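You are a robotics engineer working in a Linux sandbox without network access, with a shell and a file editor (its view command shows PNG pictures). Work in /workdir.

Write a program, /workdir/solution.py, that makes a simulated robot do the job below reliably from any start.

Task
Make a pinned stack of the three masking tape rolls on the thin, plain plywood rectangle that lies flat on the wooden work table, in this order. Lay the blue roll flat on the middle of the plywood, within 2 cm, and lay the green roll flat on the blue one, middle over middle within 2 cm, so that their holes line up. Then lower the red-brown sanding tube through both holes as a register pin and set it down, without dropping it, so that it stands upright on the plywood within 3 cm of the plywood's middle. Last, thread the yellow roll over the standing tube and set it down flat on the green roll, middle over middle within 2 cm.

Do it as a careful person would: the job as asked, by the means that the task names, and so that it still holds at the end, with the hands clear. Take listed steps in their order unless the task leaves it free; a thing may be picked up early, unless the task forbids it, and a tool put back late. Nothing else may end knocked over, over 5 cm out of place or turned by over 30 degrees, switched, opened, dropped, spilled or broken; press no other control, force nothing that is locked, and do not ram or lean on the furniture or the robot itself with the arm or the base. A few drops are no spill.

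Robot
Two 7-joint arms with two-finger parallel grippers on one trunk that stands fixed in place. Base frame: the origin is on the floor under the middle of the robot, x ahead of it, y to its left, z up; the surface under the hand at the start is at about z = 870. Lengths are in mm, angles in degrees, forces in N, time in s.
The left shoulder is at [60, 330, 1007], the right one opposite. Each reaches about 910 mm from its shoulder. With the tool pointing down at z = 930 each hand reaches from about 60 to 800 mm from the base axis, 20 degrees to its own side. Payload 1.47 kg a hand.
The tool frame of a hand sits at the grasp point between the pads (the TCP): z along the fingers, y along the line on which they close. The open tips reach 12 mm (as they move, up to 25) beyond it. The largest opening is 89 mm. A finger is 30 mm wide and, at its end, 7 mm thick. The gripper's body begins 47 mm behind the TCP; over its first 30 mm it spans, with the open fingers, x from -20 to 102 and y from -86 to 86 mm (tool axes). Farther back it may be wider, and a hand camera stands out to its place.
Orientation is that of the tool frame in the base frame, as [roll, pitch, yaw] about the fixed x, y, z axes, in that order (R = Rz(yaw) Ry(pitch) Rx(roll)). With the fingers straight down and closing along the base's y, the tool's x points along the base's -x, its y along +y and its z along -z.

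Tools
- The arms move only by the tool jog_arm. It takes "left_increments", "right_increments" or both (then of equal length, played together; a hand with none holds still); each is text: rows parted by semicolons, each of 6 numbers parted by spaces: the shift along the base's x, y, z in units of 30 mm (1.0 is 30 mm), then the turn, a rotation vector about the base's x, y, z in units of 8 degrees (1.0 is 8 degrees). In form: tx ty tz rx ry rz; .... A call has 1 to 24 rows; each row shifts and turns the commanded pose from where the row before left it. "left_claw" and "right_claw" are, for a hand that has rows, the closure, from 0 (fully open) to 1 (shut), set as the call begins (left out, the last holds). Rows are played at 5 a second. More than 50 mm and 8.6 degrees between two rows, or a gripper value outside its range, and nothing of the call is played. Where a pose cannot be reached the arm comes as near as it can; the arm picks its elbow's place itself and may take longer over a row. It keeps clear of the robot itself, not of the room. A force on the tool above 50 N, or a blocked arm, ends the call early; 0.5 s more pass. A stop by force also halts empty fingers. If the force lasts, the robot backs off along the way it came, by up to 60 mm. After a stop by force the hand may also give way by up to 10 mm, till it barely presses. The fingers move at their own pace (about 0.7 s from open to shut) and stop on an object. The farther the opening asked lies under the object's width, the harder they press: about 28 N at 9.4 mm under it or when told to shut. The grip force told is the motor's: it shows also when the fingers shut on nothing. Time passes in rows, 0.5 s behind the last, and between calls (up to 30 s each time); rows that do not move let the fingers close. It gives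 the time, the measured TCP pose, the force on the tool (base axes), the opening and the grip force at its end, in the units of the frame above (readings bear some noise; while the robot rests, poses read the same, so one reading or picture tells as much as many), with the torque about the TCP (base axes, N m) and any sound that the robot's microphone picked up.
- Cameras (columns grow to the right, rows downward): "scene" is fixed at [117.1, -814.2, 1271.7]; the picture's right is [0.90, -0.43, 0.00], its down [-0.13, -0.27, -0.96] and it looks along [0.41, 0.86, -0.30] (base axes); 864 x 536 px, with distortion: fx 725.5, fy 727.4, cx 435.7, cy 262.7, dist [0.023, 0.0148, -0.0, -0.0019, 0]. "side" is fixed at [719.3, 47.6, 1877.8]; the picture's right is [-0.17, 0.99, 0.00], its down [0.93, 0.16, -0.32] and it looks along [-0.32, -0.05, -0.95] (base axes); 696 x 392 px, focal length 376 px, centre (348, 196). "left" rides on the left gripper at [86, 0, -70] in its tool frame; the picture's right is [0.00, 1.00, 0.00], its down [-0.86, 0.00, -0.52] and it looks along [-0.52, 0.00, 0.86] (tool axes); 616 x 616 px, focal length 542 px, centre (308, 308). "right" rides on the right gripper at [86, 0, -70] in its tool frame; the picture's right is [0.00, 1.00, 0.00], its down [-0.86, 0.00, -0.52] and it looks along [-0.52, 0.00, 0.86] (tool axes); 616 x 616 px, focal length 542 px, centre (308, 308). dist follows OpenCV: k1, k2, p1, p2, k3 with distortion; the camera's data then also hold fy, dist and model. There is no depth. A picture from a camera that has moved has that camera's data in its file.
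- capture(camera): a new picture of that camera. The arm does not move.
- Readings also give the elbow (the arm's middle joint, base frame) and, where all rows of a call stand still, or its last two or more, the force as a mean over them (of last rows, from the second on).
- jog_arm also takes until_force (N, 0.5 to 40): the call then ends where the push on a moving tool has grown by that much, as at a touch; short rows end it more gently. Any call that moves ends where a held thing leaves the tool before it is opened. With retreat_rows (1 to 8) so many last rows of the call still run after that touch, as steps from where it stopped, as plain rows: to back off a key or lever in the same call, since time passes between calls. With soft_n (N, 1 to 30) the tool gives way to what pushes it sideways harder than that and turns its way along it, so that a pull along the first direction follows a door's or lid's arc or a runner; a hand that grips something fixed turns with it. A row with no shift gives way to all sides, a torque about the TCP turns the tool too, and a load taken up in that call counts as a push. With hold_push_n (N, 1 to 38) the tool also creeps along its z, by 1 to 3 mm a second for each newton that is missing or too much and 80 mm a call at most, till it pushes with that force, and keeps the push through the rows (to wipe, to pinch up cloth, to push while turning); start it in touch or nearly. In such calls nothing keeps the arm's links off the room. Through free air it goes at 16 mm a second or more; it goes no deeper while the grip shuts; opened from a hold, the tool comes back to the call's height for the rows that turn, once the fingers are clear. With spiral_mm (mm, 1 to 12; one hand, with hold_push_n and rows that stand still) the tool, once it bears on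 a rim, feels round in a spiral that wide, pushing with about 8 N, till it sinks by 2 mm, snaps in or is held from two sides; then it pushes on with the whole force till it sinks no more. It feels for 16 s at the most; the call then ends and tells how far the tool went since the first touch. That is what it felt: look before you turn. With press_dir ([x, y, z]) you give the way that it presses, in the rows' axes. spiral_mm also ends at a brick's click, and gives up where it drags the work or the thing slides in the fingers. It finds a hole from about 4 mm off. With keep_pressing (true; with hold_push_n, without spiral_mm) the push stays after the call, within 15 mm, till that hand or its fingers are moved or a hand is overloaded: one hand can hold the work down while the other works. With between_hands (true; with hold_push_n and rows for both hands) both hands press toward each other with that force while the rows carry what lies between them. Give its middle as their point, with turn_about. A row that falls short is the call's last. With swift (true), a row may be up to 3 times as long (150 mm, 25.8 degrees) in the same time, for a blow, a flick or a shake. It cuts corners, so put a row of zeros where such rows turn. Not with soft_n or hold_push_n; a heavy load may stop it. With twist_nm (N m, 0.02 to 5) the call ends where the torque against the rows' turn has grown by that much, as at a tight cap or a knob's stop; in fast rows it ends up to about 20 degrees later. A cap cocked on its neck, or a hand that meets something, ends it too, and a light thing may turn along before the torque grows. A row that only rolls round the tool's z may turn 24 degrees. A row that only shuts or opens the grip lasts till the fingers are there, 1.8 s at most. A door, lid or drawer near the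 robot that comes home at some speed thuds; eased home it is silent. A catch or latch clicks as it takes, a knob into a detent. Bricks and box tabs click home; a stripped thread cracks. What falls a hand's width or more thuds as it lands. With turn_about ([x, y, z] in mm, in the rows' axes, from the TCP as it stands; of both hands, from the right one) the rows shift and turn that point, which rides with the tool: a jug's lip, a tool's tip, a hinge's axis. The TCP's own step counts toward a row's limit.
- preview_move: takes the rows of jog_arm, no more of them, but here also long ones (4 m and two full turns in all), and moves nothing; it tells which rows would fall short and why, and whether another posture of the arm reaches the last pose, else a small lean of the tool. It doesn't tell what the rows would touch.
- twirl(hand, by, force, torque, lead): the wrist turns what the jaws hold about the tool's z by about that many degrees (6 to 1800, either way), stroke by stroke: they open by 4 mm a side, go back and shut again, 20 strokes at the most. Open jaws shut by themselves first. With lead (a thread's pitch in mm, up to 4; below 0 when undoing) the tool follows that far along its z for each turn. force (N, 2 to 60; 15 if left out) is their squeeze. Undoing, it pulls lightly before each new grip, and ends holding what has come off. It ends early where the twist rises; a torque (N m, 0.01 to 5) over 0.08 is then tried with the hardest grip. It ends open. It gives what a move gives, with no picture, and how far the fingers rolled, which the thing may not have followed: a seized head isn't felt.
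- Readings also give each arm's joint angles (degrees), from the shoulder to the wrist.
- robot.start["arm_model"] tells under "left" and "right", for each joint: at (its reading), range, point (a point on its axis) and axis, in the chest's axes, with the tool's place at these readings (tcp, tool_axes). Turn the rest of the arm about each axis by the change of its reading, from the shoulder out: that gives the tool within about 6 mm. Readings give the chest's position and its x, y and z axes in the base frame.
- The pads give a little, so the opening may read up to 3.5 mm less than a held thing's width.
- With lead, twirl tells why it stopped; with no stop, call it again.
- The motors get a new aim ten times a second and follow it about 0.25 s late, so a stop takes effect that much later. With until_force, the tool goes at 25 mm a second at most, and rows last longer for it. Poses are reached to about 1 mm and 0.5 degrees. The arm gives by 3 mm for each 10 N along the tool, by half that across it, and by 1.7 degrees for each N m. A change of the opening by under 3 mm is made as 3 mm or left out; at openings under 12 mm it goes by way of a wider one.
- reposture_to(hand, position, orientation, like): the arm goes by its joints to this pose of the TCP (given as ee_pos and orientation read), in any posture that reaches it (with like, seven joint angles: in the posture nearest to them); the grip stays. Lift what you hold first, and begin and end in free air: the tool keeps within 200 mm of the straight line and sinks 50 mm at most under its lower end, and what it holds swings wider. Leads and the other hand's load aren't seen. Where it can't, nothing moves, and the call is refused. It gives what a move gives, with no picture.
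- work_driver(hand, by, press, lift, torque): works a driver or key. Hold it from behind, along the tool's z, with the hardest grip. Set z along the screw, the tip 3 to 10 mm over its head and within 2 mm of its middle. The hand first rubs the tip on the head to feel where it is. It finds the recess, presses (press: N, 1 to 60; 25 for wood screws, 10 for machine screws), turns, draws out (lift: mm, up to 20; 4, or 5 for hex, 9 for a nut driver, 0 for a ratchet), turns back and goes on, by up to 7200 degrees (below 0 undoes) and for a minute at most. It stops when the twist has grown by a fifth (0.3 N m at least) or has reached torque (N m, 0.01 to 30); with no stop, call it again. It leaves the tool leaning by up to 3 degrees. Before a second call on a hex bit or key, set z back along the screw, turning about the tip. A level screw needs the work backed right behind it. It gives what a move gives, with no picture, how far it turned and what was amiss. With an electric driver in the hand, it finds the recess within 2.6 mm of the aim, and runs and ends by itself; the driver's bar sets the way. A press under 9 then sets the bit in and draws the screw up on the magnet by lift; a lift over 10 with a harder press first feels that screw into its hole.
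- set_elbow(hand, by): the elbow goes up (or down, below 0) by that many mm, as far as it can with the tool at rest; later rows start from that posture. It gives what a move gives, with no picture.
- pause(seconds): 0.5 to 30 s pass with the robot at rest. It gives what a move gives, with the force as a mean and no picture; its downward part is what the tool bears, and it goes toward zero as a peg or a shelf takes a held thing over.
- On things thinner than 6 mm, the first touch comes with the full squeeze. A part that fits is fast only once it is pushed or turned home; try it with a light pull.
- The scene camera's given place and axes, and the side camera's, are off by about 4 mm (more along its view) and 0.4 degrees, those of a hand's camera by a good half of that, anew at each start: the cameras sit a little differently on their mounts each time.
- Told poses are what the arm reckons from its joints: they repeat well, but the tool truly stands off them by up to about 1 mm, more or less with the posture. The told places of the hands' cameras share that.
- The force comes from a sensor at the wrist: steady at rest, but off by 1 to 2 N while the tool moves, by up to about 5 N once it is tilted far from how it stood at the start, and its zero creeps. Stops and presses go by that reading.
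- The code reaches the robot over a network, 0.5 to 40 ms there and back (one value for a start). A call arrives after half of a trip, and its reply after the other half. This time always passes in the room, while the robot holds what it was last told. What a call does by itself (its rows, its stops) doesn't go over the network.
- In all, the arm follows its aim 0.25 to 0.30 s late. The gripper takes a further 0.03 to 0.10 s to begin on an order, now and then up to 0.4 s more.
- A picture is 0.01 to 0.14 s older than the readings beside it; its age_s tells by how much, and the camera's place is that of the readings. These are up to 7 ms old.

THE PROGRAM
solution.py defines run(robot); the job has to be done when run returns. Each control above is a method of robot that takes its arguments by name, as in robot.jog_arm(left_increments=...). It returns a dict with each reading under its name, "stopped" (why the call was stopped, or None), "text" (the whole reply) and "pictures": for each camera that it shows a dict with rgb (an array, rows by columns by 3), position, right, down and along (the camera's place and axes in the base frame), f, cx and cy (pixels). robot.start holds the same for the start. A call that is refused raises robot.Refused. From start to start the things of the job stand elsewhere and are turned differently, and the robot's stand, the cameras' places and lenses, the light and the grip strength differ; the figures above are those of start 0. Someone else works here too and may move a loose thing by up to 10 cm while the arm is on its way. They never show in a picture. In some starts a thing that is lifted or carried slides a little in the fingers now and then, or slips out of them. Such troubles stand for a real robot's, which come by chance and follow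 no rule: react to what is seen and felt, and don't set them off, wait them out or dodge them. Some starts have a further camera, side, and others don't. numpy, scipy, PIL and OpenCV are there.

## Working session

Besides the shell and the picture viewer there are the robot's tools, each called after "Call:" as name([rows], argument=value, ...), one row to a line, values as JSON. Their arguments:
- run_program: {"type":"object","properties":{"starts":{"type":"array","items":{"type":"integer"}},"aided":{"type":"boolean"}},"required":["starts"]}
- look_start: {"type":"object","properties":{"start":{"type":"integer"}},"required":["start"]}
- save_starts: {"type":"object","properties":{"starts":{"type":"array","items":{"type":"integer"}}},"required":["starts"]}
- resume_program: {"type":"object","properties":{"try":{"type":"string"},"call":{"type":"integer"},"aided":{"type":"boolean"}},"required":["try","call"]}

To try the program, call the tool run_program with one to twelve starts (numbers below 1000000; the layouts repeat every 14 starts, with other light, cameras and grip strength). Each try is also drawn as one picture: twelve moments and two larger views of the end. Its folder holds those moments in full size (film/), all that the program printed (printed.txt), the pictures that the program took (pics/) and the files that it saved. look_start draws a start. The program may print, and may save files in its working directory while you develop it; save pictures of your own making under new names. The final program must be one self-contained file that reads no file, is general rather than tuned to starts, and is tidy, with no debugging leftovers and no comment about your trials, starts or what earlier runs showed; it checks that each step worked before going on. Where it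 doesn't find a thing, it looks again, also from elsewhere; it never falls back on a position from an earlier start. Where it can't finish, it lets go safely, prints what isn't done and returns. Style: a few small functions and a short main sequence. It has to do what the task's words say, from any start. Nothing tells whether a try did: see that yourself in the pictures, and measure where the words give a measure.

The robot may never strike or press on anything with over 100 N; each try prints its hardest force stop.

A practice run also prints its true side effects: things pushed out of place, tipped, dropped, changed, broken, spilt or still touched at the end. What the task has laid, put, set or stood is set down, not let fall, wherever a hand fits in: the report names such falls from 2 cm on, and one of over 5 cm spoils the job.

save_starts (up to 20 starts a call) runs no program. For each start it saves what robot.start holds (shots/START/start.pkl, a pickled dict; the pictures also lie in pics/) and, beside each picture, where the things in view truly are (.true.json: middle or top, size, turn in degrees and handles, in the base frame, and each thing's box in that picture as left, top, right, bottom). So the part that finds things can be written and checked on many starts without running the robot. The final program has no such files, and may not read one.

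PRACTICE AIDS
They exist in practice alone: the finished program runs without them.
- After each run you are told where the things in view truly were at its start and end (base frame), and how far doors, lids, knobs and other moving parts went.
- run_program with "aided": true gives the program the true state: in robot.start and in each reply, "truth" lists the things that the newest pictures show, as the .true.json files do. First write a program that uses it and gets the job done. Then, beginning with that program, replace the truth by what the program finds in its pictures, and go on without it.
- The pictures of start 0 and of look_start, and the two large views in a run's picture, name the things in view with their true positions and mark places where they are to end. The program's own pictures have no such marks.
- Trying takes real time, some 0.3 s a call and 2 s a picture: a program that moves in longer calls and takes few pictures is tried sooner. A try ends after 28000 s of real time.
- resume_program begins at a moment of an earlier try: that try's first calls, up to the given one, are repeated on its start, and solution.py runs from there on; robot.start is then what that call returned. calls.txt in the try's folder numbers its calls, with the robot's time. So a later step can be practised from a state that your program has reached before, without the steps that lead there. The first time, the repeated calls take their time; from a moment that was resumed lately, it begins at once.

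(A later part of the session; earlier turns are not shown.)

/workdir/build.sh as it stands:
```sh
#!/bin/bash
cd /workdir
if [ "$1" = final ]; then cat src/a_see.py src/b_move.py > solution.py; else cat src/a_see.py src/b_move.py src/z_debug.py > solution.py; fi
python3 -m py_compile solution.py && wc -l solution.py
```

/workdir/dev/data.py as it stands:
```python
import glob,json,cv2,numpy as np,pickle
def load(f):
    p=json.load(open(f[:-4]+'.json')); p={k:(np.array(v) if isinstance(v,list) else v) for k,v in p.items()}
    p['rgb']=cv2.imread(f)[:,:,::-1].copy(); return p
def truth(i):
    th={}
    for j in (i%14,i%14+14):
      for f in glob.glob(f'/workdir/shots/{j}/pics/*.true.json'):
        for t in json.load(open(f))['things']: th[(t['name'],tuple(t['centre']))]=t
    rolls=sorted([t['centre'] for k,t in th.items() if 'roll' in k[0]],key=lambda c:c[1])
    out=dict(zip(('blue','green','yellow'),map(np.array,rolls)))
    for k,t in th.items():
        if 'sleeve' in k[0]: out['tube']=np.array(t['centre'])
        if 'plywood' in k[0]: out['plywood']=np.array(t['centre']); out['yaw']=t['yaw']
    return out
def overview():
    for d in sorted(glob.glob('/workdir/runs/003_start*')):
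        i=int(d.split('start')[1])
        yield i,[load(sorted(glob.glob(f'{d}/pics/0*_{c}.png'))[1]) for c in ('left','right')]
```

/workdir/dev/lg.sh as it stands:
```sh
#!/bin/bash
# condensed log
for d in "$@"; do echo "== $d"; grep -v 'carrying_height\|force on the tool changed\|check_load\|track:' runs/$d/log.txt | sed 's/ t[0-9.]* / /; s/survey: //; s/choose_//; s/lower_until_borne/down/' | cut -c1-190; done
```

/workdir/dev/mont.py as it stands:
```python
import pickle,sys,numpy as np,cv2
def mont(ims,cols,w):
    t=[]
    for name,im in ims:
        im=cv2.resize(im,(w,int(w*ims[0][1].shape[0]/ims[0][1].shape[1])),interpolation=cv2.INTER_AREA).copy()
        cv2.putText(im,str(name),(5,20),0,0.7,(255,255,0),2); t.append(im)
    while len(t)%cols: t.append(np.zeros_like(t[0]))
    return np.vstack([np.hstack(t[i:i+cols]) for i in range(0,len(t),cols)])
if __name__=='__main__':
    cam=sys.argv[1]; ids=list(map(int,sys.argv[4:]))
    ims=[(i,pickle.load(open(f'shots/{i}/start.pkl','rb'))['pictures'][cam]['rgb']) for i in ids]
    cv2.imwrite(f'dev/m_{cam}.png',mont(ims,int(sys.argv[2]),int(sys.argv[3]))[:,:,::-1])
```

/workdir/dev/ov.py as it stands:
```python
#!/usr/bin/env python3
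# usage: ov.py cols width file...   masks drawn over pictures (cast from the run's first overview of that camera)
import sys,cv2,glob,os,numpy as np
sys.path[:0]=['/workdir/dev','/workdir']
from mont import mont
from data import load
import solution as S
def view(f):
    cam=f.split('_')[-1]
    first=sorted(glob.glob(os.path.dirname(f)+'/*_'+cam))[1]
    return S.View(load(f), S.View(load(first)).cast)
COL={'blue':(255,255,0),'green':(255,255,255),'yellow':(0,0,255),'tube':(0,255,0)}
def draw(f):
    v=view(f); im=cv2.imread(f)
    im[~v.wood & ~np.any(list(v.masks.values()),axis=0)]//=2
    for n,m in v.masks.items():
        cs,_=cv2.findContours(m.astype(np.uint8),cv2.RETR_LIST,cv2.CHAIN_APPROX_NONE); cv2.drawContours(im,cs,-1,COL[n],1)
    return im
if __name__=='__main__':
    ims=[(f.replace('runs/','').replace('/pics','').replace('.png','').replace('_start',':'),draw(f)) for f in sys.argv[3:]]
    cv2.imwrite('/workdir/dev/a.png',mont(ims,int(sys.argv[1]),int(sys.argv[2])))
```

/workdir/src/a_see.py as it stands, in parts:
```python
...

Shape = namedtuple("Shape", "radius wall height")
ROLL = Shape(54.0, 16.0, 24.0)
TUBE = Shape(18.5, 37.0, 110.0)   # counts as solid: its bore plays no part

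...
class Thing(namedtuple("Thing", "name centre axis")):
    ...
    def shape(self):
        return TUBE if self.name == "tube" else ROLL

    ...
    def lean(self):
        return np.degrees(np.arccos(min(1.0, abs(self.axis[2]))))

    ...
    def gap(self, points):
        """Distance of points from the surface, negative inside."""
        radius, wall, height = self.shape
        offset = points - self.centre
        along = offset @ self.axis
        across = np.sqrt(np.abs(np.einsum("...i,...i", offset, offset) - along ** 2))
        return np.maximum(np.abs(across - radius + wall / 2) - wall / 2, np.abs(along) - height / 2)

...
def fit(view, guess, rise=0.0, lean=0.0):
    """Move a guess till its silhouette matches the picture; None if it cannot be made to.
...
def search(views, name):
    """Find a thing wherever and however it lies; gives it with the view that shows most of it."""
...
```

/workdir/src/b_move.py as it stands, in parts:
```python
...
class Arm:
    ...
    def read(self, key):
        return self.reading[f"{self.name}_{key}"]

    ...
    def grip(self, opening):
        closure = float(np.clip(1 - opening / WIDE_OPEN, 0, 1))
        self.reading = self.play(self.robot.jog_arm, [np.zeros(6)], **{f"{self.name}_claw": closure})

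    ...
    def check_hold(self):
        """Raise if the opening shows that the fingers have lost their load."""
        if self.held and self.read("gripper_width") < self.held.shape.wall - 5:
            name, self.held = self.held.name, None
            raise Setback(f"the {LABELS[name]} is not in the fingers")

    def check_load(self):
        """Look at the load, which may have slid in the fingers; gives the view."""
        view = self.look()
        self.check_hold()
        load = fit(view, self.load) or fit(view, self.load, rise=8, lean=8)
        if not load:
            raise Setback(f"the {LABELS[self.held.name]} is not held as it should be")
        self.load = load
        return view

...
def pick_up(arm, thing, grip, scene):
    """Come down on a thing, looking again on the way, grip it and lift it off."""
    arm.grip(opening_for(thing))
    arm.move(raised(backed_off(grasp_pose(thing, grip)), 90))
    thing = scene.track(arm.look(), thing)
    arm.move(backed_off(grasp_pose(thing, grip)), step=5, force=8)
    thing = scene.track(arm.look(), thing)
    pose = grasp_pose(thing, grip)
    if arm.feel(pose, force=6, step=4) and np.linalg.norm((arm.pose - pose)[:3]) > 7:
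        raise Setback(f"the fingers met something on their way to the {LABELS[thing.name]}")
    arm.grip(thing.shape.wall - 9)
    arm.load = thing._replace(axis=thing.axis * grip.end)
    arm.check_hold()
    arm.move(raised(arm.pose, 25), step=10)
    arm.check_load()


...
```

View /workdir/dev/a.png

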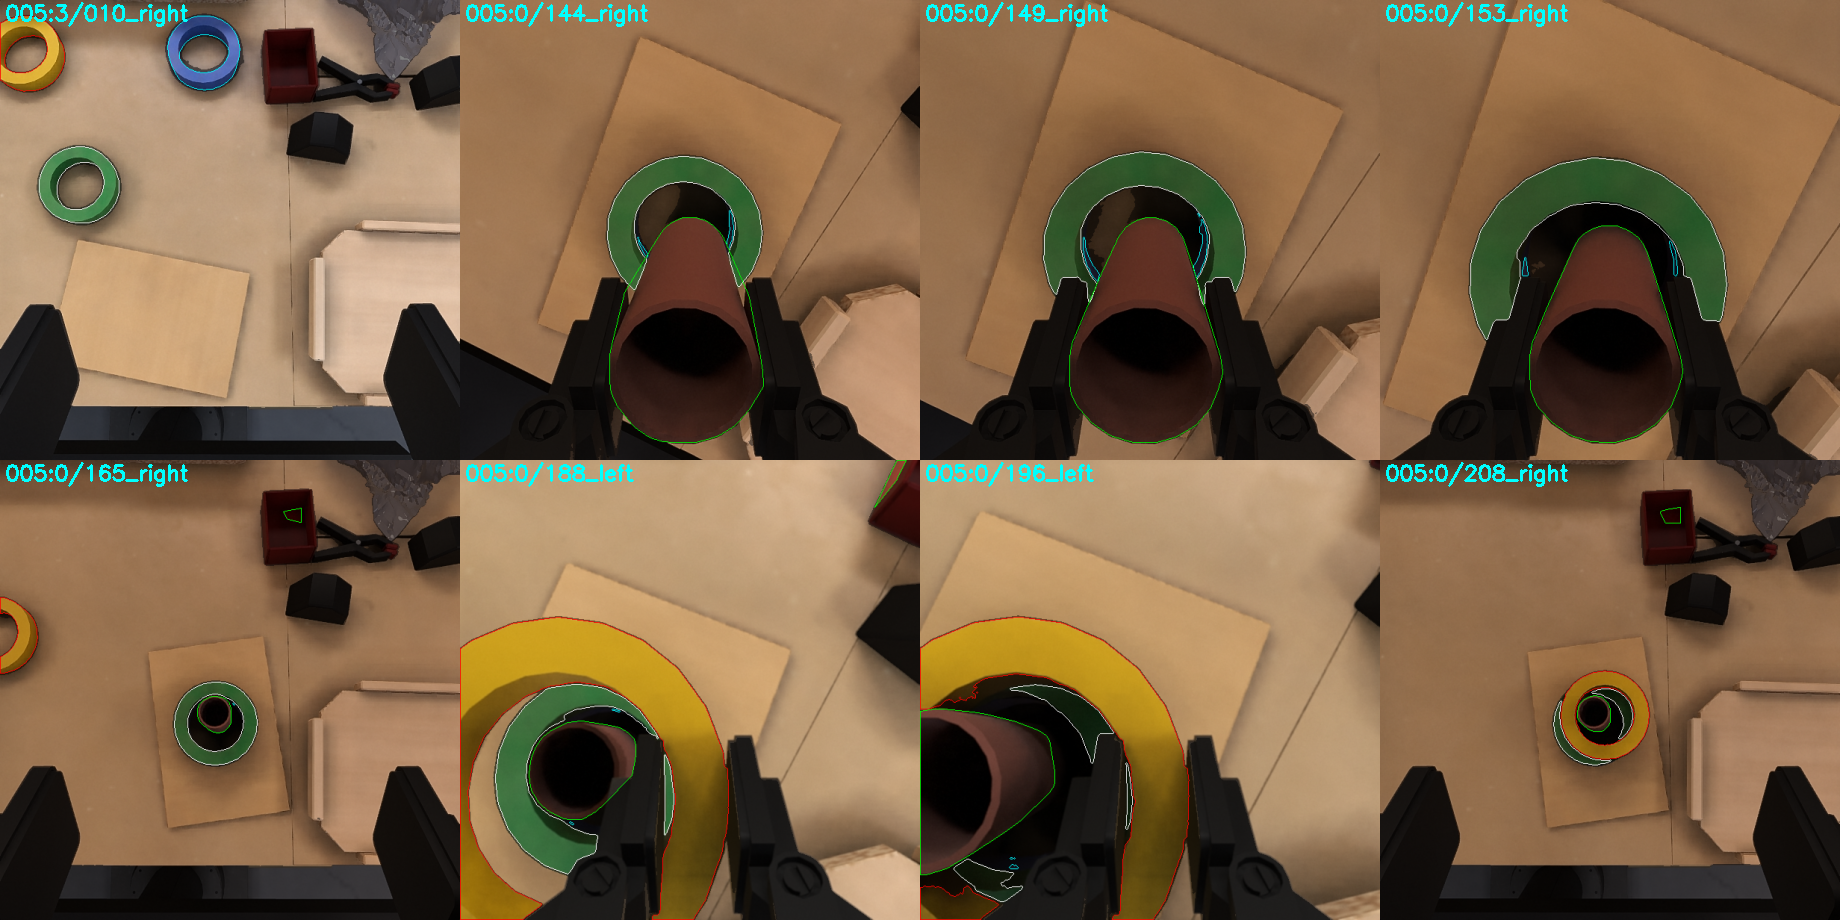

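```bash
cd /workdir; cat > dev/st.py <<'E'
import sys,re,glob,numpy as np
rows={}
for d in sorted(glob.glob('/workdir/runs/'+sys.argv[1])):
    prev=None
    for l in open(d+'/log.txt'):
        if 'choose_grip' in l: prev=None
        m=re.search(r'(track|check_load): (\w+)\[(.*?)\] lean([\d.]+) err\[(.*?)\] tilt(\d+)(?: held\[(.*?)\] w([\d.]+) g([\d.]+))?',l)
        if not m: continue
        e=np.array(m[5].split(),float); 
        rows.setdefault((m[1],m[2]),[]).append(np.r_[e,float(m[4]),float(m[6]),float(m[8] or 0),float(m[9] or 0)])
        big=np.abs(e).max()>5.5 or abs(float(m[4])-float(m[6]))>3.5 
        if m[7]:
            h=np.array(m[7].split(),float)
            big|= prev is not None and np.abs(h-prev).max()>2.5
            prev=h
        if big: print(d.split('/')[-1],l.strip())
np.set_printoptions(precision=1,suppress=True,linewidth=200)
if len(sys.argv)>2:
  for k,v in sorted(rows.items()):
    v=np.array(v); print(k,len(v),'mean',v.mean(0),'min',v.min(0),'max',v.max(0))
E
python3 dev/st.py '005*' 1
```

```text
005_start0 #193 t290.3 check_load: yellow[467 -160 960] lean0.2 err[-1.5 0.6 3.6] tilt4 held[-9.6 -45.6 21.6] w12.5 g14.6
005_start10 #312 t483.2 check_load: yellow[442 -26 1015] lean5.9 err[-3.6 1.2 -1.6] tilt1 held[-7.6 -41.0 25.2] w18.4 g28.1
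005_start10 #316 t486.5 check_load: yellow[436 -27 1012] lean0.2 err[-4.3 1.2 -1.9] tilt6 held[-7.3 -41.3 25.5] w18.4 g27.8
005_start10 #320 t491.7 check_load: yellow[436 -27 950] lean0.5 err[-3.7 0.0 -2.2] tilt7 held[-7.1 -41.3 25.6] w18.4 g28.0
005_start2 #138 t209.8 check_load: yellow[673 159 901] lean6.9 err[2.2 -1.3 -3.8] tilt2 held[-10.3 -43.9 27.4] w14.4 g19.2
005_start2 #143 t216.9 check_load: yellow[360 -77 1017] lean0.3 err[1.4 -1.9 -3.8] tilt5 held[-11.0 -44.0 26.9] w14.4 g19.5
005_start2 #147 t219.9 check_load: yellow[359 -77 1012] lean0.2 err[1.3 -2.0 -3.1] tilt5 held[-10.9 -43.6 26.9] w14.4 g19.6
005_start2 #151 t225.1 check_load: yellow[359 -78 950] lean0.3 err[0.9 -1.7 -3.4] tilt5 held[-10.7 -43.4 27.0] w14.4 g19.2
('check_load', 'blue') 18 mean [-0.8  0.8 -0.7  0.2  0.7 18.2 26.3] min [-4.  -2.5 -1.6  0.   0.  14.4 20.5] max [ 0.7  4.5  0.6  0.4  2.  19.2 28.3]
('check_load', 'green') 27 mean [-0.9 -1.1 -0.5  0.1  0.7 17.7 26.1] min [-4.8 -3.8 -1.8  0.   0.  14.1 16.4] max [ 2.5  4.   0.3  0.5  1.  20.  28.7]
('check_load', 'tube') 39 mean [ 0.8  0.3 -0.3  0.2  0.7 36.6 22.5] min [-3.  -4.7 -1.5  0.   0.  35.5 20.1] max [ 4.7  3.7  0.4  0.5  1.  37.4 27.8]
('check_load', 'yellow') 39 mean [-0.5 -0.9 -0.7  0.5  1.5 17.5 24.7] min [-4.4 -4.6 -3.8  0.   0.  12.5 14.6] max [ 3.6  4.6  3.6  6.9  7.  20.  28.4]
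('track', 'blue') 21 mean [-0.2  0.4  0.   0.   0.   0.   0. ] min [-4.  -2.7  0.   0.   0.   0.   0. ] max [3.8 5.3 0.  0.  0.  0.  0. ]
('track', 'green') 39 mean [0.4 0.  0.  0.  0.  0.  0. ] min [-3.3 -3.3  0.   0.   0.   0.   0. ] max [4.  3.8 0.  0.  0.  0.  0. ]
('track', 'tube') 42 mean [-0.4  0.2  0.   0.   0.   0.   0. ] min [-3.6 -3.9  0.   0.   0.   0.   0. ] max [3.5 4.1 0.  0.  0.  0.  0. ]
('track', 'yellow') 24 mean [-0.  -0.6  0.   0.   0.   0.   0. ] min [-2.3 -4.2  0.   0.   0.   0.   0. ] max [3.7 4.3 0.  0.  0.  0.  0. ]
```

```bash
cd /workdir; python3 - <<'E'
p='src/a_see.py'; s=open(p).read()
s=s.replace('''Shape = namedtuple("Shape", "radius wall height")
ROLL = Shape(54.0, 16.0, 24.0)
TUBE = Shape(18.5, 37.0, 110.0)   # counts as solid: its bore plays no part''','''Shape = namedtuple("Shape", "radius wall height shut_to")
ROLL = Shape(54.0, 16.0, 24.0, shut_to=0.0)
TUBE = Shape(18.5, 37.0, 110.0, shut_to=28.0)  # counts as solid: its bore plays no part''')
s=s.replace("radius, wall, height = self.shape\n","radius, wall, height, _ = self.shape\n")
open(p,'w').write(s)
p='src/b_move.py'; s=open(p).read()
s=s.replace("self.held.shape.wall - 5:","self.held.shape.shut_to + 4:")
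s=s.replace("arm.grip(thing.shape.wall - 9)","arm.grip(thing.shape.shut_to)")
s=s.replace("load = fit(view, self.load) or fit(view, self.load, rise=8, lean=8)","load = fit(view, self.load) or fit(view, self.load, rise=5) or fit(view, self.load, rise=8, lean=8)")
open(p,'w').write(s)
E
./build.sh
```

```text
857 solution.py
```

Call:
run_program(starts=[4,6,9,11,12,13,14,15,16,17], aided=true)

```text
start 4: the program ran to its end; ended at 233 s after 158 calls; force stops 0; side effects: none; picture: runs/006_start4/film.png
truly, at the start (base frame, mm): masking tape roll middle [617.0, -181.0, 882.0], turned -7.0 degrees; plywood template middle [403.0, -146.0, 873.0], turned 74.0 degrees; masking tape roll middle [660.0, -26.0, 882.0], turned 88.0 degrees; sanding sleeve middle [529.0, 125.0, 925.0], turned -149.0 degrees; masking tape roll middle [807.0, 63.0, 882.0], turned -119.0 degrees; wide parts organizer second latch middle [413.0, 323.0, 963.0], turned to 0.0 degrees (shut 0.0, open 55.0); upper parts organizer second latch middle [445.0, 495.0, 1078.0], turned to 0.0 degrees (shut 0.0, open 55.0); routing jig middle [445.0, -530.0, 895.0], turned 88.0 degrees
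truly, at the end (base frame, mm): masking tape roll middle [404.0, -145.0, 888.0], turned -14.0 degrees; plywood template middle [403.0, -146.0, 873.0], turned 74.0 degrees; masking tape roll middle [404.0, -146.0, 912.0], turned 77.0 degrees; sanding sleeve middle [412.0, -146.0, 931.0], turned 176.0 degrees; masking tape roll middle [402.0, -144.0, 936.0], turned -155.0 degrees; upper parts organizer second latch middle [445.0, 495.0, 1078.0], turned to 0.0 degrees (shut 0.0, open 55.0); wide parts organizer second latch middle [413.0, 323.0, 963.0], turned to 0.0 degrees (shut 0.0, open 55.0); upper parts organizer first latch middle [424.0, 642.0, 1078.0], turned to 0.0 degrees (shut 0.0, open 55.0)
truly, parts that move: wide parts organizer second latch turns from 0 (shut) to 55 (open) degrees: 0 at the start, 0 to 0 on the way, 0 at the end; upper parts organizer second latch turns from 0 (shut) to 55 (open) degrees: 0 at the start, 0 to 0 on the way, 0 at the end; upper parts organizer first latch turns from 0 (shut) to 55 (open) degrees: 0 at the start, 0 to 0 on the way, 0 at the end; work table left upper drawer slides from 0 (shut) to 320 (open) mm: 0 at the start, 0 to 0 on the way, 0 at the end; work table middle upper drawer slides from 0 (shut) to 320 (open) mm: 0 at the start, 0 to 0 on the way, 0 at the end; work table middle lower drawer slides from 0 (shut) to 320 (open) mm: 0 at the start, 0 to 0 on the way, 0 at the end; wide parts organizer lid turns from 0 (shut) to 110 (open) degrees: -0 at the start, -0 to -0 on the way, -0 at the end
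The stack is complete.

start 6: the program ran to its end; ended at 236 s after 158 calls; force stops 0; side effects: none; picture: runs/006_start6/film.png
truly, at the start (base frame, mm): masking tape roll middle [645.0, -127.0, 882.0], turned 4.0 degrees; plywood template middle [381.0, -136.0, 873.0], turned 16.0 degrees; masking tape roll middle [661.0, 10.0, 882.0], turned -96.0 degrees; sanding sleeve middle [551.0, 61.0, 925.0], turned 100.0 degrees; masking tape roll middle [668.0, 164.0, 882.0], turned 56.0 degrees; wide parts organizer second latch middle [363.0, 373.0, 963.0], turned to 0.0 degrees (shut 0.0, open 55.0); hold-down block middle [640.0, -300.0, 900.0], turned -100.0 degrees; upper parts organizer second latch middle [395.0, 545.0, 1078.0], turned to 0.0 degrees (shut 0.0, open 55.0); routing jig middle [395.0, -480.0, 895.0], turned 88.0 degrees
truly, at the end (base frame, mm): masking tape roll middle [383.0, -136.0, 888.0], turned -22.0 degrees; plywood template middle [381.0, -136.0, 873.0], turned 16.0 degrees; masking tape roll middle [383.0, -137.0, 912.0], turned -116.0 degrees; sanding sleeve middle [390.0, -137.0, 931.0], turned 81.0 degrees; masking tape roll middle [379.0, -138.0, 936.0], turned 2.0 degrees; upper parts organizer second latch middle [395.0, 545.0, 1078.0], turned to 0.0 degrees (shut 0.0, open 55.0); wide parts organizer second latch middle [363.0, 373.0, 963.0], turned to 0.0 degrees (shut 0.0, open 55.0)
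truly, parts that move: wide parts organizer second latch turns from 0 (shut) to 55 (open) degrees: 0 at the start, 0 to 0 on the way, 0 at the end; upper parts organizer second latch turns from 0 (shut) to 55 (open) degrees: 0 at the start, 0 to 0 on the way, 0 at the end; work table left upper drawer slides from 0 (shut) to 320 (open) mm: 0 at the start, 0 to 0 on the way, 0 at the end; work table middle upper drawer slides from 0 (shut) to 320 (open) mm: 0 at the start, 0 to 0 on the way, 0 at the end; wide parts organizer lid turns from 0 (shut) to 110 (open) degrees: -0 at the start, -0 to -0 on the way, -0 at the end
The stack is complete.

start 9: the program ran to its end; ended at 235 s after 158 calls; force stops 0; side effects: none; picture: runs/006_start9/film.png
truly, at the start (base frame, mm): masking tape roll middle [751.0, -173.0, 882.0], turned 139.0 degrees; plywood template middle [374.0, -137.0, 873.0], turned -90.0 degrees; masking tape roll middle [706.0, -2.0, 882.0], turned -74.0 degrees; sanding sleeve middle [440.0, 117.0, 925.0], turned 109.0 degrees; masking tape roll middle [555.0, 77.0, 882.0], turned 9.0 degrees; wide parts organizer second latch middle [363.0, 273.0, 963.0], turned to 0.0 degrees (shut 0.0, open 55.0); upper parts organizer second latch middle [395.0, 445.0, 1078.0], turned to 0.0 degrees (shut 0.0, open 55.0); hold-down block middle [640.0, -400.0, 900.0], turned -100.0 degrees; routing jig middle [395.0, -580.0, 895.0], turned 88.0 degrees; wide parts organizer lid middle [535.0, 450.0, 976.0], turned to -0.0 degrees (shut 0.0, open 110.0); parts tub middle [750.0, -355.0, 895.0], turned 93.0 degrees; wide parts organizer middle [536.0, 442.0, 918.0], turned -83.0 degrees
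truly, at the end (base frame, mm): masking tape roll middle [377.0, -137.0, 888.0], turned 126.0 degrees; plywood template middle [374.0, -137.0, 873.0], turned -90.0 degrees; masking tape roll middle [376.0, -136.0, 912.0], turned -94.0 degrees; sanding sleeve middle [383.0, -135.0, 931.0], turned 93.0 degrees; masking tape roll middle [375.0, -140.0, 936.0], turned 57.0 degrees; upper parts organizer second latch middle [395.0, 445.0, 1078.0], turned to 0.0 degrees (shut 0.0, open 55.0); wide parts organizer second latch middle [363.0, 273.0, 963.0], turned to 0.0 degrees (shut 0.0, open 55.0); upper parts organizer first latch middle [374.0, 592.0, 1078.0], turned to 0.0 degrees (shut 0.0, open 55.0); upper parts organizer lid middle [575.0, 545.0, 1091.0], turned to -0.0 degrees (shut 0.0, open 110.0); wide parts organizer lid middle [535.0, 450.0, 976.0], turned to -0.0 degrees (shut 0.0, open 110.0)
truly, parts that move: wide parts organizer second latch turns from 0 (shut) to 55 (open) degrees: 0 at the start, 0 to 0 on the way, 0 at the end; upper parts organizer second latch turns from 0 (shut) to 55 (open) degrees: 0 at the start, 0 to 0 on the way, 0 at the end; wide parts organizer lid turns from 0 (shut) to 110 (open) degrees: -0 at the start, -0 to -0 on the way, -0 at the end; upper parts organizer first latch turns from 0 (shut) to 55 (open) degrees: 0 at the start, 0 to 0 on the way, 0 at the end; upper parts organizer lid turns from 0 (shut) to 110 (open) degrees: -0 at the start, -0 to -0 on the way, -0 at the end; work table middle upper drawer slides from 0 (shut) to 320 (open) mm: 0 at the start, 0 to 0 on the way, 0 at the end
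The stack is complete.

start 11: the program ran to its end; ended at 226 s after 158 calls; force stops 0; side effects: none; picture: runs/006_start11/film.png
truly, at the start (base frame, mm): masking tape roll middle [650.0, -88.0, 882.0], turned 103.0 degrees; plywood template middle [365.0, 42.0, 873.0], turned 89.0 degrees; masking tape roll middle [620.0, 75.0, 882.0], turned -38.0 degrees; sanding sleeve middle [404.0, 205.0, 925.0], turned -107.0 degrees; masking tape roll middle [605.0, 235.0, 882.0], turned -178.0 degrees; routing jig middle [395.0, -430.0, 895.0], turned 88.0 degrees; wide parts organizer second latch middle [363.0, 423.0, 963.0], turned to 0.0 degrees (shut 0.0, open 55.0); upper parts organizer second latch middle [395.0, 595.0, 1078.0], turned to 0.0 degrees (shut 0.0, open 55.0); hold-down block middle [725.0, -440.0, 900.0], turned 100.0 degrees; hold-down block middle [640.0, -250.0, 900.0], turned -100.0 degrees
truly, at the end (base frame, mm): masking tape roll middle [367.0, 46.0, 888.0], turned 119.0 degrees; plywood template middle [365.0, 42.0, 873.0], turned 89.0 degrees; masking tape roll middle [368.0, 47.0, 912.0], turned -45.0 degrees; sanding sleeve middle [374.0, 47.0, 931.0], turned -131.0 degrees; masking tape roll middle [366.0, 42.0, 936.0], turned 135.0 degrees; wide parts organizer second latch middle [363.0, 423.0, 963.0], turned to 0.0 degrees (shut 0.0, open 55.0); upper parts organizer second latch middle [395.0, 595.0, 1078.0], turned to 0.0 degrees (shut 0.0, open 55.0)
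truly, parts that move: wide parts organizer second latch turns from 0 (shut) to 55 (open) degrees: 0 at the start, 0 to 0 on the way, 0 at the end; upper parts organizer second latch turns from 0 (shut) to 55 (open) degrees: 0 at the start, 0 to 0 on the way, 0 at the end; work table left upper drawer slides from 0 (shut) to 320 (open) mm: 0 at the start, 0 to 0 on the way, 0 at the end; work table middle upper drawer slides from 0 (shut) to 320 (open) mm: 0 at the start, 0 to 0 on the way, 0 at the end; wide parts organizer lid turns from 0 (shut) to 110 (open) degrees: -0 at the start, -0 to -0 on the way, -0 at the end
The stack is complete.

start 12: the program ran to its end; ended at 229 s after 158 calls; force stops 0; side effects: none; picture: runs/006_start12/film.png
truly, at the start (base frame, mm): masking tape roll middle [560.0, -138.0, 882.0], turned 149.0 degrees; plywood template middle [347.0, -80.0, 873.0], turned -84.0 degrees; masking tape roll middle [771.0, 32.0, 882.0], turned 170.0 degrees; sanding sleeve middle [379.0, 178.0, 925.0], turned -70.0 degrees; masking tape roll middle [703.0, 175.0, 882.0], turned -95.0 degrees; wide parts organizer second latch middle [363.0, 373.0, 963.0], turned to 0.0 degrees (shut 0.0, open 55.0); routing jig middle [395.0, -480.0, 895.0], turned 88.0 degrees; hold-down block middle [640.0, -300.0, 900.0], turned -100.0 degrees; upper parts organizer second latch middle [395.0, 545.0, 1078.0], turned to 0.0 degrees (shut 0.0, open 55.0)
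truly, at the end (base frame, mm): masking tape roll middle [351.0, -85.0, 888.0], turned 136.0 degrees; plywood template middle [347.0, -80.0, 873.0], turned -84.0 degrees; masking tape roll middle [351.0, -83.0, 912.0], turned 138.0 degrees; sanding sleeve middle [359.0, -84.0, 931.0], turned -90.0 degrees; masking tape roll middle [349.0, -83.0, 936.0], turned -156.0 degrees; upper parts organizer second latch middle [395.0, 545.0, 1078.0], turned to 0.0 degrees (shut 0.0, open 55.0); wide parts organizer second latch middle [363.0, 373.0, 963.0], turned to 0.0 degrees (shut 0.0, open 55.0)
truly, parts that move: wide parts organizer second latch turns from 0 (shut) to 55 (open) degrees: 0 at the start, 0 to 0 on the way, 0 at the end; upper parts organizer second latch turns from 0 (shut) to 55 (open) degrees: 0 at the start, 0 to 0 on the way, 0 at the end; work table left upper drawer slides from 0 (shut) to 320 (open) mm: 0 at the start, 0 to 0 on the way, 0 at the end; work table middle upper drawer slides from 0 (shut) to 320 (open) mm: 0 at the start, 0 to 0 on the way, 0 at the end; wide parts organizer lid turns from 0 (shut) to 110 (open) degrees: -0 at the start, -0 to -0 on the way, -0 at the end
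The stack is complete.

start 13: the program ran to its end; ended at 262 s after 178 calls; force stops 0; side effects: none; picture: runs/006_start13/film.png
truly, at the start (base frame, mm): masking tape roll middle [714.0, -32.0, 882.0], turned 4.0 degrees; plywood template middle [415.0, -17.0, 873.0], turned -90.0 degrees; masking tape roll middle [573.0, 60.0, 882.0], turned -85.0 degrees; sanding sleeve middle [395.0, 194.0, 925.0], turned 110.0 degrees; masking tape roll middle [797.0, 166.0, 882.0], turned 131.0 degrees; wide parts organizer second latch middle [413.0, 373.0, 963.0], turned to 0.0 degrees (shut 0.0, open 55.0); upper parts organizer second latch middle [445.0, 545.0, 1078.0], turned to 0.0 degrees (shut 0.0, open 55.0); work table middle upper drawer middle [488.0, 190.0, 713.0], slid to 0.0 (shut 0.0, open 320.0); hold-down block middle [690.0, -300.0, 900.0], turned -100.0 degrees
truly, at the end (base frame, mm): masking tape roll middle [416.0, -20.0, 888.0], turned 21.0 degrees; plywood template middle [415.0, -17.0, 873.0], turned -90.0 degrees; masking tape roll middle [414.0, -18.0, 912.0], turned -105.0 degrees; sanding sleeve middle [423.0, -19.0, 931.0], turned 85.0 degrees; masking tape roll middle [412.0, -17.0, 936.0], turned 83.0 degrees; upper parts organizer second latch middle [445.0, 545.0, 1078.0], turned to 0.0 degrees (shut 0.0, open 55.0); wide parts organizer second latch middle [413.0, 373.0, 963.0], turned to 0.0 degrees (shut 0.0, open 55.0)
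truly, parts that move: wide parts organizer second latch turns from 0 (shut) to 55 (open) degrees: 0 at the start, 0 to 0 on the way, 0 at the end; upper parts organizer second latch turns from 0 (shut) to 55 (open) degrees: 0 at the start, 0 to 0 on the way, 0 at the end; work table middle upper drawer slides from 0 (shut) to 320 (open) mm: 0 at the start, 0 to 0 on the way, 0 at the end; work table left upper drawer slides from 0 (shut) to 320 (open) mm: 0 at the start, 0 to 0 on the way, 0 at the end; wide parts organizer lid turns from 0 (shut) to 110 (open) degrees: -0 at the start, -0 to -0 on the way, -0 at the end
Setback: the blue roll is no longer where it was.
The stack is complete.

start 14: the program ran to its end; ended at 267 s after 178 calls; force stops 0; side effects: none; picture: runs/006_start14/film.png
truly, at the start (base frame, mm): masking tape roll middle [751.0, -30.0, 882.0], turned -88.0 degrees; plywood template middle [455.0, -151.0, 873.0], turned 8.0 degrees; masking tape roll middle [576.0, 36.0, 882.0], turned 81.0 degrees; sanding sleeve middle [298.0, 190.0, 925.0], turned 87.0 degrees; masking tape roll middle [590.0, 170.0, 882.0], turned 90.0 degrees; wide parts organizer second latch middle [363.0, 373.0, 963.0], turned to 0.0 degrees (shut 0.0, open 55.0); upper parts organizer second latch middle [395.0, 545.0, 1078.0], turned to 0.0 degrees (shut 0.0, open 55.0); hold-down block middle [640.0, -300.0, 900.0], turned -100.0 degrees; routing jig middle [395.0, -480.0, 895.0], turned 88.0 degrees; wide parts organizer lid middle [535.0, 550.0, 976.0], turned to -0.0 degrees (shut 0.0, open 110.0); work table left upper drawer middle [438.0, -269.0, 713.0], slid to 0.0 (shut 0.0, open 320.0); work table middle upper drawer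 middle [438.0, 190.0, 713.0], slid to 0.0 (shut 0.0, open 320.0)
truly, at the end (base frame, mm): masking tape roll middle [459.0, -148.0, 888.0], turned -80.0 degrees; plywood template middle [455.0, -151.0, 873.0], turned 8.0 degrees; masking tape roll middle [459.0, -150.0, 912.0], turned 72.0 degrees; sanding sleeve middle [465.0, -150.0, 931.0], turned 56.0 degrees; masking tape roll middle [453.0, -151.0, 936.0], turned 30.0 degrees; upper parts organizer second latch middle [395.0, 545.0, 1078.0], turned to 0.0 degrees (shut 0.0, open 55.0); wide parts organizer second latch middle [363.0, 373.0, 963.0], turned to 0.0 degrees (shut 0.0, open 55.0)
truly, parts that move: wide parts organizer second latch turns from 0 (shut) to 55 (open) degrees: 0 at the start, 0 to 0 on the way, 0 at the end; upper parts organizer second latch turns from 0 (shut) to 55 (open) degrees: 0 at the start, 0 to 0 on the way, 0 at the end; wide parts organizer lid turns from 0 (shut) to 110 (open) degrees: -0 at the start, -0 to -0 on the way, -0 at the end; work table left upper drawer slides from 0 (shut) to 320 (open) mm: 0 at the start, 0 to 0 on the way, 0 at the end; work table middle upper drawer slides from 0 (shut) to 320 (open) mm: 0 at the start, 0 to 0 on the way, 0 at the end; work table left lower drawer slides from 0 (shut) to 320 (open) mm: 0 at the start, 0 to 0 on the way, 0 at the end; work table middle lower drawer slides from 0 (shut) to 320 (open) mm: 0 at the start, 0 to 0 on the way, 0 at the end
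Setback: the green roll is no longer where it was.
The stack is complete.

start 15: the program ran to its end; ended at 234 s after 158 calls; force stops 0; side effects: none; picture: runs/006_start15/film.png
truly, at the start (base frame, mm): masking tape roll middle [659.0, -171.0, 882.0], turned -155.0 degrees; plywood template middle [358.0, -93.0, 873.0], turned -108.0 degrees; masking tape roll middle [674.0, -14.0, 882.0], turned 175.0 degrees; sanding sleeve middle [392.0, 167.0, 925.0], turned 165.0 degrees; masking tape roll middle [539.0, 136.0, 882.0], turned 178.0 degrees; wide parts organizer second latch middle [363.0, 323.0, 963.0], turned to 0.0 degrees (shut 0.0, open 55.0); upper parts organizer second latch middle [395.0, 495.0, 1078.0], turned to 0.0 degrees (shut 0.0, open 55.0); wide parts organizer lid middle [535.0, 500.0, 976.0], turned to -0.0 degrees (shut 0.0, open 110.0); wide parts organizer middle [536.0, 492.0, 918.0], turned -83.0 degrees; work table middle upper drawer middle [438.0, 140.0, 713.0], slid to 0.0 (shut 0.0, open 320.0); upper parts organizer lid middle [575.0, 595.0, 1091.0], turned to -0.0 degrees (shut 0.0, open 110.0); upper parts organizer middle [576.0, 587.0, 1033.0], turned -82.0 degrees; upper parts organizer first latch middle [374.0, 642.0, 1078.0], turned to 0.0 degrees (shut 0.0, open 55.0); hold-down block middle [640.0, -350.0, 900.0], turned -100.0 degrees
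truly, at the end (base frame, mm): masking tape roll middle [362.0, -91.0, 888.0], turned -153.0 degrees; plywood template middle [358.0, -93.0, 873.0], turned -108.0 degrees; masking tape roll middle [364.0, -90.0, 912.0], turned 171.0 degrees; sanding sleeve middle [371.0, -90.0, 931.0], turned 145.0 degrees; masking tape roll middle [361.0, -89.0, 936.0], turned 143.0 degrees; upper parts organizer second latch middle [395.0, 495.0, 1078.0], turned to 0.0 degrees (shut 0.0, open 55.0); wide parts organizer second latch middle [363.0, 323.0, 963.0], turned to 0.0 degrees (shut 0.0, open 55.0); upper parts organizer first latch middle [374.0, 642.0, 1078.0], turned to 0.0 degrees (shut 0.0, open 55.0); upper parts organizer lid middle [575.0, 595.0, 1091.0], turned to -0.0 degrees (shut 0.0, open 110.0)
truly, parts that move: wide parts organizer second latch turns from 0 (shut) to 55 (open) degrees: 0 at the start, 0 to 0 on the way, 0 at the end; upper parts organizer second latch turns from 0 (shut) to 55 (open) degrees: 0 at the start, 0 to 0 on the way, 0 at the end; wide parts organizer lid turns from 0 (shut) to 110 (open) degrees: -0 at the start, -0 to -0 on the way, -0 at the end; work table middle upper drawer slides from 0 (shut) to 320 (open) mm: 0 at the start, 0 to 0 on the way, 0 at the end; upper parts organizer lid turns from 0 (shut) to 110 (open) degrees: -0 at the start, -0 to -0 on the way, -0 at the end; upper parts organizer first latch turns from 0 (shut) to 55 (open) degrees: 0 at the start, 0 to 0 on the way, 0 at the end; work table left upper drawer slides from 0 (shut) to 320 (open) mm: 0 at the start, 0 to 0 on the way, 0 at the end; work table middle lower drawer slides from 0 (shut) to 320 (open) mm: 0 at the start, 0 to 0 on the way,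 0 at the end
The stack is complete.

start 16: the program ran to its end; ended at 299 s after 198 calls; force stops 0; side effects: none; picture: runs/006_start16/film.png
truly, at the start (base frame, mm): masking tape roll middle [618.0, -168.0, 882.0], turned -75.0 degrees; plywood template middle [364.0, -76.0, 873.0], turned -91.0 degrees; masking tape roll middle [702.0, -15.0, 882.0], turned 93.0 degrees; sanding sleeve middle [602.0, 49.0, 925.0], turned -128.0 degrees; masking tape roll middle [670.0, 158.0, 882.0], turned 13.0 degrees; wide parts organizer second latch middle [363.0, 373.0, 963.0], turned to 0.0 degrees (shut 0.0, open 55.0); hold-down block middle [640.0, -300.0, 900.0], turned -100.0 degrees; routing jig middle [395.0, -480.0, 895.0], turned 88.0 degrees; upper parts organizer second latch middle [395.0, 545.0, 1078.0], turned to 0.0 degrees (shut 0.0, open 55.0)
truly, at the end (base frame, mm): masking tape roll middle [366.0, -77.0, 888.0], turned -60.0 degrees; plywood template middle [364.0, -76.0, 873.0], turned -91.0 degrees; masking tape roll middle [366.0, -76.0, 912.0], turned 117.0 degrees; sanding sleeve middle [372.0, -76.0, 931.0], turned -148.0 degrees; masking tape roll middle [360.0, -77.0, 936.0], turned -27.0 degrees; upper parts organizer second latch middle [395.0, 545.0, 1078.0], turned to 0.0 degrees (shut 0.0, open 55.0); wide parts organizer second latch middle [363.0, 373.0, 963.0], turned to 0.0 degrees (shut 0.0, open 55.0)
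truly, parts that move: wide parts organizer second latch turns from 0 (shut) to 55 (open) degrees: 0 at the start, 0 to 0 on the way, 0 at the end; upper parts organizer second latch turns from 0 (shut) to 55 (open) degrees: 0 at the start, 0 to 0 on the way, 0 at the end; work table left upper drawer slides from 0 (shut) to 320 (open) mm: 0 at the start, 0 to 0 on the way, 0 at the end; work table middle upper drawer slides from 0 (shut) to 320 (open) mm: 0 at the start, 0 to 0 on the way, 0 at the end; wide parts organizer lid turns from 0 (shut) to 110 (open) degrees: -0 at the start, -0 to -0 on the way, -0 at the end
Setback: the blue roll is no longer where it was.
Setback: the blue roll is no longer where it was.
The stack is complete.

start 17: the program ran to its end; ended at 250 s after 165 calls; force stops 0; side effects: none; picture: runs/006_start17/film.png
truly, at the start (base frame, mm): masking tape roll middle [781.0, -129.0, 882.0], turned 60.0 degrees; plywood template middle [389.0, -58.0, 873.0], turned 79.0 degrees; masking tape roll middle [574.0, 47.0, 882.0], turned 86.0 degrees; sanding sleeve middle [288.0, 372.0, 925.0], turned 96.0 degrees; masking tape roll middle [779.0, 141.0, 882.0], turned 129.0 degrees; wide parts organizer second latch middle [363.0, 373.0, 963.0], turned to 0.0 degrees (shut 0.0, open 55.0); routing jig middle [395.0, -480.0, 895.0], turned 88.0 degrees; upper parts organizer second latch middle [395.0, 545.0, 1078.0], turned to 0.0 degrees (shut 0.0, open 55.0); hold-down block middle [725.0, -490.0, 900.0], turned 100.0 degrees
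truly, at the end (base frame, mm): masking tape roll middle [390.0, -58.0, 888.0], turned 71.0 degrees; plywood template middle [389.0, -58.0, 873.0], turned 79.0 degrees; masking tape roll middle [392.0, -60.0, 912.0], turned 73.0 degrees; sanding sleeve middle [398.0, -59.0, 931.0], turned 70.0 degrees; masking tape roll middle [387.0, -62.0, 936.0], turned 96.0 degrees; upper parts organizer second latch middle [395.0, 545.0, 1078.0], turned to 0.0 degrees (shut 0.0, open 55.0); wide parts organizer second latch middle [363.0, 373.0, 963.0], turned to 0.0 degrees (shut 0.0, open 55.0)
truly, parts that move: wide parts organizer second latch turns from 0 (shut) to 55 (open) degrees: 0 at the start, 0 to 0 on the way, 0 at the end; upper parts organizer second latch turns from 0 (shut) to 55 (open) degrees: 0 at the start, 0 to 0 on the way, 0 at the end; work table middle upper drawer slides from 0 (shut) to 320 (open) mm: 0 at the start, 0 to 0 on the way, 0 at the end; work table left upper drawer slides from 0 (shut) to 320 (open) mm: 0 at the start, 0 to 0 on the way, 0 at the end; work table middle lower drawer slides from 0 (shut) to 320 (open) mm: 0 at the start, 0 to 0 on the way, 0 at the end; work table left lower drawer slides from 0 (shut) to 320 (open) mm: 0 at the start, 0 to 0 on the way, 0 at the end; wide parts organizer lid turns from 0 (shut) to 110 (open) degrees: -0 at the start, -0 to -0 on the way, -0 at the end; upper parts organizer lid turns from 0 (shut) to 110 (open) degrees: -0 at the start, -0 to -0 on the way, -0 at the end
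The stack is complete.
```

```bash
cd /workdir; cp src/a_see.py dev/a_see_v1.py; cp src/b_move.py dev/b_move_v1.py; python3 dev/st.py '006*' 1; dev/lg.sh 006_start16 006_start13 | head -24; grep -h lowest runs/006*/log.txt; grep -h 'survey' runs/006*/log.txt | sed 's/.*876. *\] //' | cut -c1-4 | sort | head -8 | tr '\n' ' '
```

```text
006_start16 #172 t263.0 check_load: yellow[668 152 897] lean0.2 err[-0.6 -2.6 -8.3] tilt2 held[-13.8 -40.9 29.1] w15.7 g27.9
006_start16 #177 t270.0 check_load: yellow[360 -78 1017] lean0.1 err[-1.4 -2.6 -8.2] tilt2 held[-13.1 -40.7 29.6] w15.7 g28.3
006_start16 #181 t273.0 check_load: yellow[358 -80 1012] lean0.3 err[-1.7 -2.1 -8.3] tilt2 held[-13.1 -40.7 29.6] w15.7 g27.6
006_start16 #185 t278.1 check_load: yellow[360 -80 950] lean0.2 err[-0.5 -2.7 -7.9] tilt2 held[-12.7 -41.4 29.9] w15.7 g27.6
006_start17 #73 t115.7 check_load: green[387 -58 926] lean0.1 err[-5.9 1.2 -0.8] tilt1 held[-8.0 -41.1 20.0] w17.1 g27.9
006_start6 #32 t53.6 check_load: blue[377 -135 902] lean0.3 err[-5.6 1.0 -0.8] tilt0 held[-8.4 42.8 20.4] w16.3 g27.7
('check_load', 'blue') 30 mean [-0.5 -0.2 -0.6  0.2  0.6 16.5 27.1] min [-5.6 -2.7 -1.7  0.   0.  13.2 22.8] max [ 3.   1.8  0.2  0.5  2.  18.9 28.4]
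('check_load', 'green') 30 mean [-0.1 -0.  -0.6  0.2  1.1 16.6 27. ] min [-5.9 -2.9 -1.8  0.   0.  13.2 22.6] max [ 3.5  3.2  1.4  0.5  3.  19.2 28.4]
('check_load', 'tube') 40 mean [ 0.4 -1.  -0.1  0.2  0.3 36.7 23.6] min [-2.2 -3.3 -1.2  0.   0.  35.6 18.4] max [ 3.6  0.8  0.5  0.5  1.  37.2 27.9]
('check_load', 'yellow') 40 mean [-0.2 -1.1 -1.2  0.2  1.  18.  27. ] min [-4.1 -4.5 -8.3  0.   0.  14.7 22.8] max [ 3.4  1.6  2.   0.5  2.  20.  28.7]
('track', 'blue') 33 mean [ 0.2 -0.3  0.   0.   0.   0.   0. ] min [-4.1 -2.4  0.   0.   0.   0.   0. ] max [2.6 2.2 0.  0.  0.  0.  0. ]
('track', 'green') 41 mean [ 0.5 -0.4  0.   0.   0.   0.   0. ] min [-3.9 -3.3  0.   0.   0.   0.   0. ] max [3.4 1.1 0.  0.  0.  0.  0. ]
('track', 'tube') 40 mean [ 0.3 -0.7  0.   0.   0.   0.   0. ] min [-3.6 -3.7  0.   0.   0.   0.   0. ] max [3.3 1.9 0.  0.  0.  0.  0. ]
('track', 'yellow') 20 mean [ 0.5 -0.6  0.   0.   0.   0.   0. ] min [-3.9 -3.6  0.   0.   0.   0.   0. ] max [3.5 1.5 0.  0.  0.  0.  0. ]
== 006_start16
#10 sheet [366.  -75.7 876. ] 0.75 views 2 yellow[670 155 882]0; tube[601 47 925]0; green[702 -18 882]0; blue[620 -169 882]0
#11 grip: blue right (15, 20, 1, 1)
Setback: the blue roll is no longer where it was.
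#30 sheet [366.  -78.8 876. ] 0.80 views 2 yellow[670 155 882]0; tube[601 47 925]0; green[705 -15 882]0; blue[670 -144 882]0
#31 grip: blue right (30, 20, 1, 1)
Setback: the blue roll is no longer where it was.
#50 sheet [366.  -78.1 876. ] 0.79 views 2 yellow[670 155 882]0; tube[601 47 925]0; green[705 -15 882]0; blue[667 -144 892]2
#51 grip: blue left (-60, 38, 1, 1)
#64 heading: -50
#73 down: bottom-seat -0.4 J[40 -3 13 149 24 -4 -21]
#85 sheet [366.  -78.3 876. ] 0.61 views 2 yellow[670 155 882]0; tube[602 47 925]0; green[705 -15 882]0; blue[365 -77 888]0
#86 grip: green right (15, 20, -1, 1)
#99 heading: 40
#108 down: bottom-seat -1.1 J[48 -26 -16 154 -8 31 -2]
#120 sheet [364.  -77.9 876. ] 0.73 views 2 yellow[670 155 882]0; tube[602 46 925]0; green[364 -75 912]0; blue[365 -77 888]0
#121 grip: tube left (-30, 20, 0, 1)
#134 heading: -50
#147 down: bottom-seat -0.4 J[26 -7 26 130 4 36 -0]
#159 sheet [364.  -78.9 876. ] 0.71 views 2 yellow[670 155 882]0; tube[371 -75 931]0; green[364 -76 912]0; blue[365 -77 888]0
#160 grip: yellow left (-15, 38, -1, 1)
#173 heading: -50
#186 down: bottom-seat -6.4 J[22 -12 38 146 2 7 10]
#198 sheet [360.  -79.1 876. ] 0.69 views 2 yellow[359 -76 936]0; tube[371 -75 931]0; green[364 -76 912]0; blue[365 -77 888]0
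# lowest elbows {'left': [-101.0, 421.0, 1240.0], 'right': [-118.9, -363.9, 1241.9]}
# lowest elbows {'left': [273.1, 225.9, 1187.1], 'right': [-112.0, -391.0, 1241.8]}
# lowest elbows {'left': [271.0, 263.0, 1205.9], 'right': [240.0, -258.2, 1233.0]}
# lowest elbows {'left': [-70.9, 465.9, 1237.0], 'right': [288.9, -251.0, 1179.9]}
# lowest elbows {'left': [-95.9, 429.9, 1239.9], 'right': [225.7, -225.2, 1230.0]}
# lowest elbows {'left': [283.0, 216.0, 1168.1], 'right': [241.0, -209.1, 1210.0]}
# lowest elbows {'left': [262.2, 267.2, 1216.1], 'right': [276.9, -228.0, 1182.9]}
# lowest elbows {'left': [291.9, 253.1, 1177.0], 'right': [-100.8, -416.9, 1241.0]}
# lowest elbows {'left': [237.2, 250.0, 1231.9], 'right': [-105.0, -410.0, 1240.9]}
# lowest elbows {'left': [-113.0, 388.1, 1241.9], 'right': [-18.9, -566.9, 1167.9]}
0.59 0.61 0.61 0.66 0.69 0.69 0.69 0.71 
```

```bash
cd /workdir; P=runs/006_start16/pics; ls $P | grep png | sed -n '5,20p;38,50p' | tr '\n' ' '; grep -n 'track\|Setback' runs/006_start16/log.txt | head -8
```

```text
008_left.png 010_right.png 019_right.png 023_right.png 033_left.png 035_right.png 044_right.png 048_right.png 058_left.png 060_right.png 069_left.png 073_left.png 079_left.png 085_left.png 090_left.png 101_left.png 198_left.png 204_left.png 209_left.png 213_left.png 218_left.png 228_left.png 230_right.png 3:#15 t31.4 track: blue[620 -168 882] lean0.0 err[2.3 -0.3 0.0] tilt0
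4:Setback: the blue roll is no longer where it was.
7:#35 t62.0 track: blue[670 -142 882] lean0.0 err[2.5 0.2 0.0] tilt0
8:Setback: the blue roll is no longer where it was.
11:#55 t91.8 track: blue[667 -144 882] lean0.0 err[-1.3 -1.6 0.0] tilt0
12:#58 t97.8 track: blue[667 -143 882] lean0.0 err[-1.2 -1.4 0.0] tilt0
22:#90 t146.9 track: green[704 -14 882] lean0.0 err[2.3 1.0 0.0] tilt0
23:#93 t153.3 track: green[704 -15 882] lean0.0 err[2.4 0.0 0.0] tilt0
```

```bash
cd /workdir; P=runs/006_start16/pics; dev/ov.py 3 600 $P/{023_right,044_right,048_right,060_right,204_left,209_left}.png
```

```text
(no output)
```

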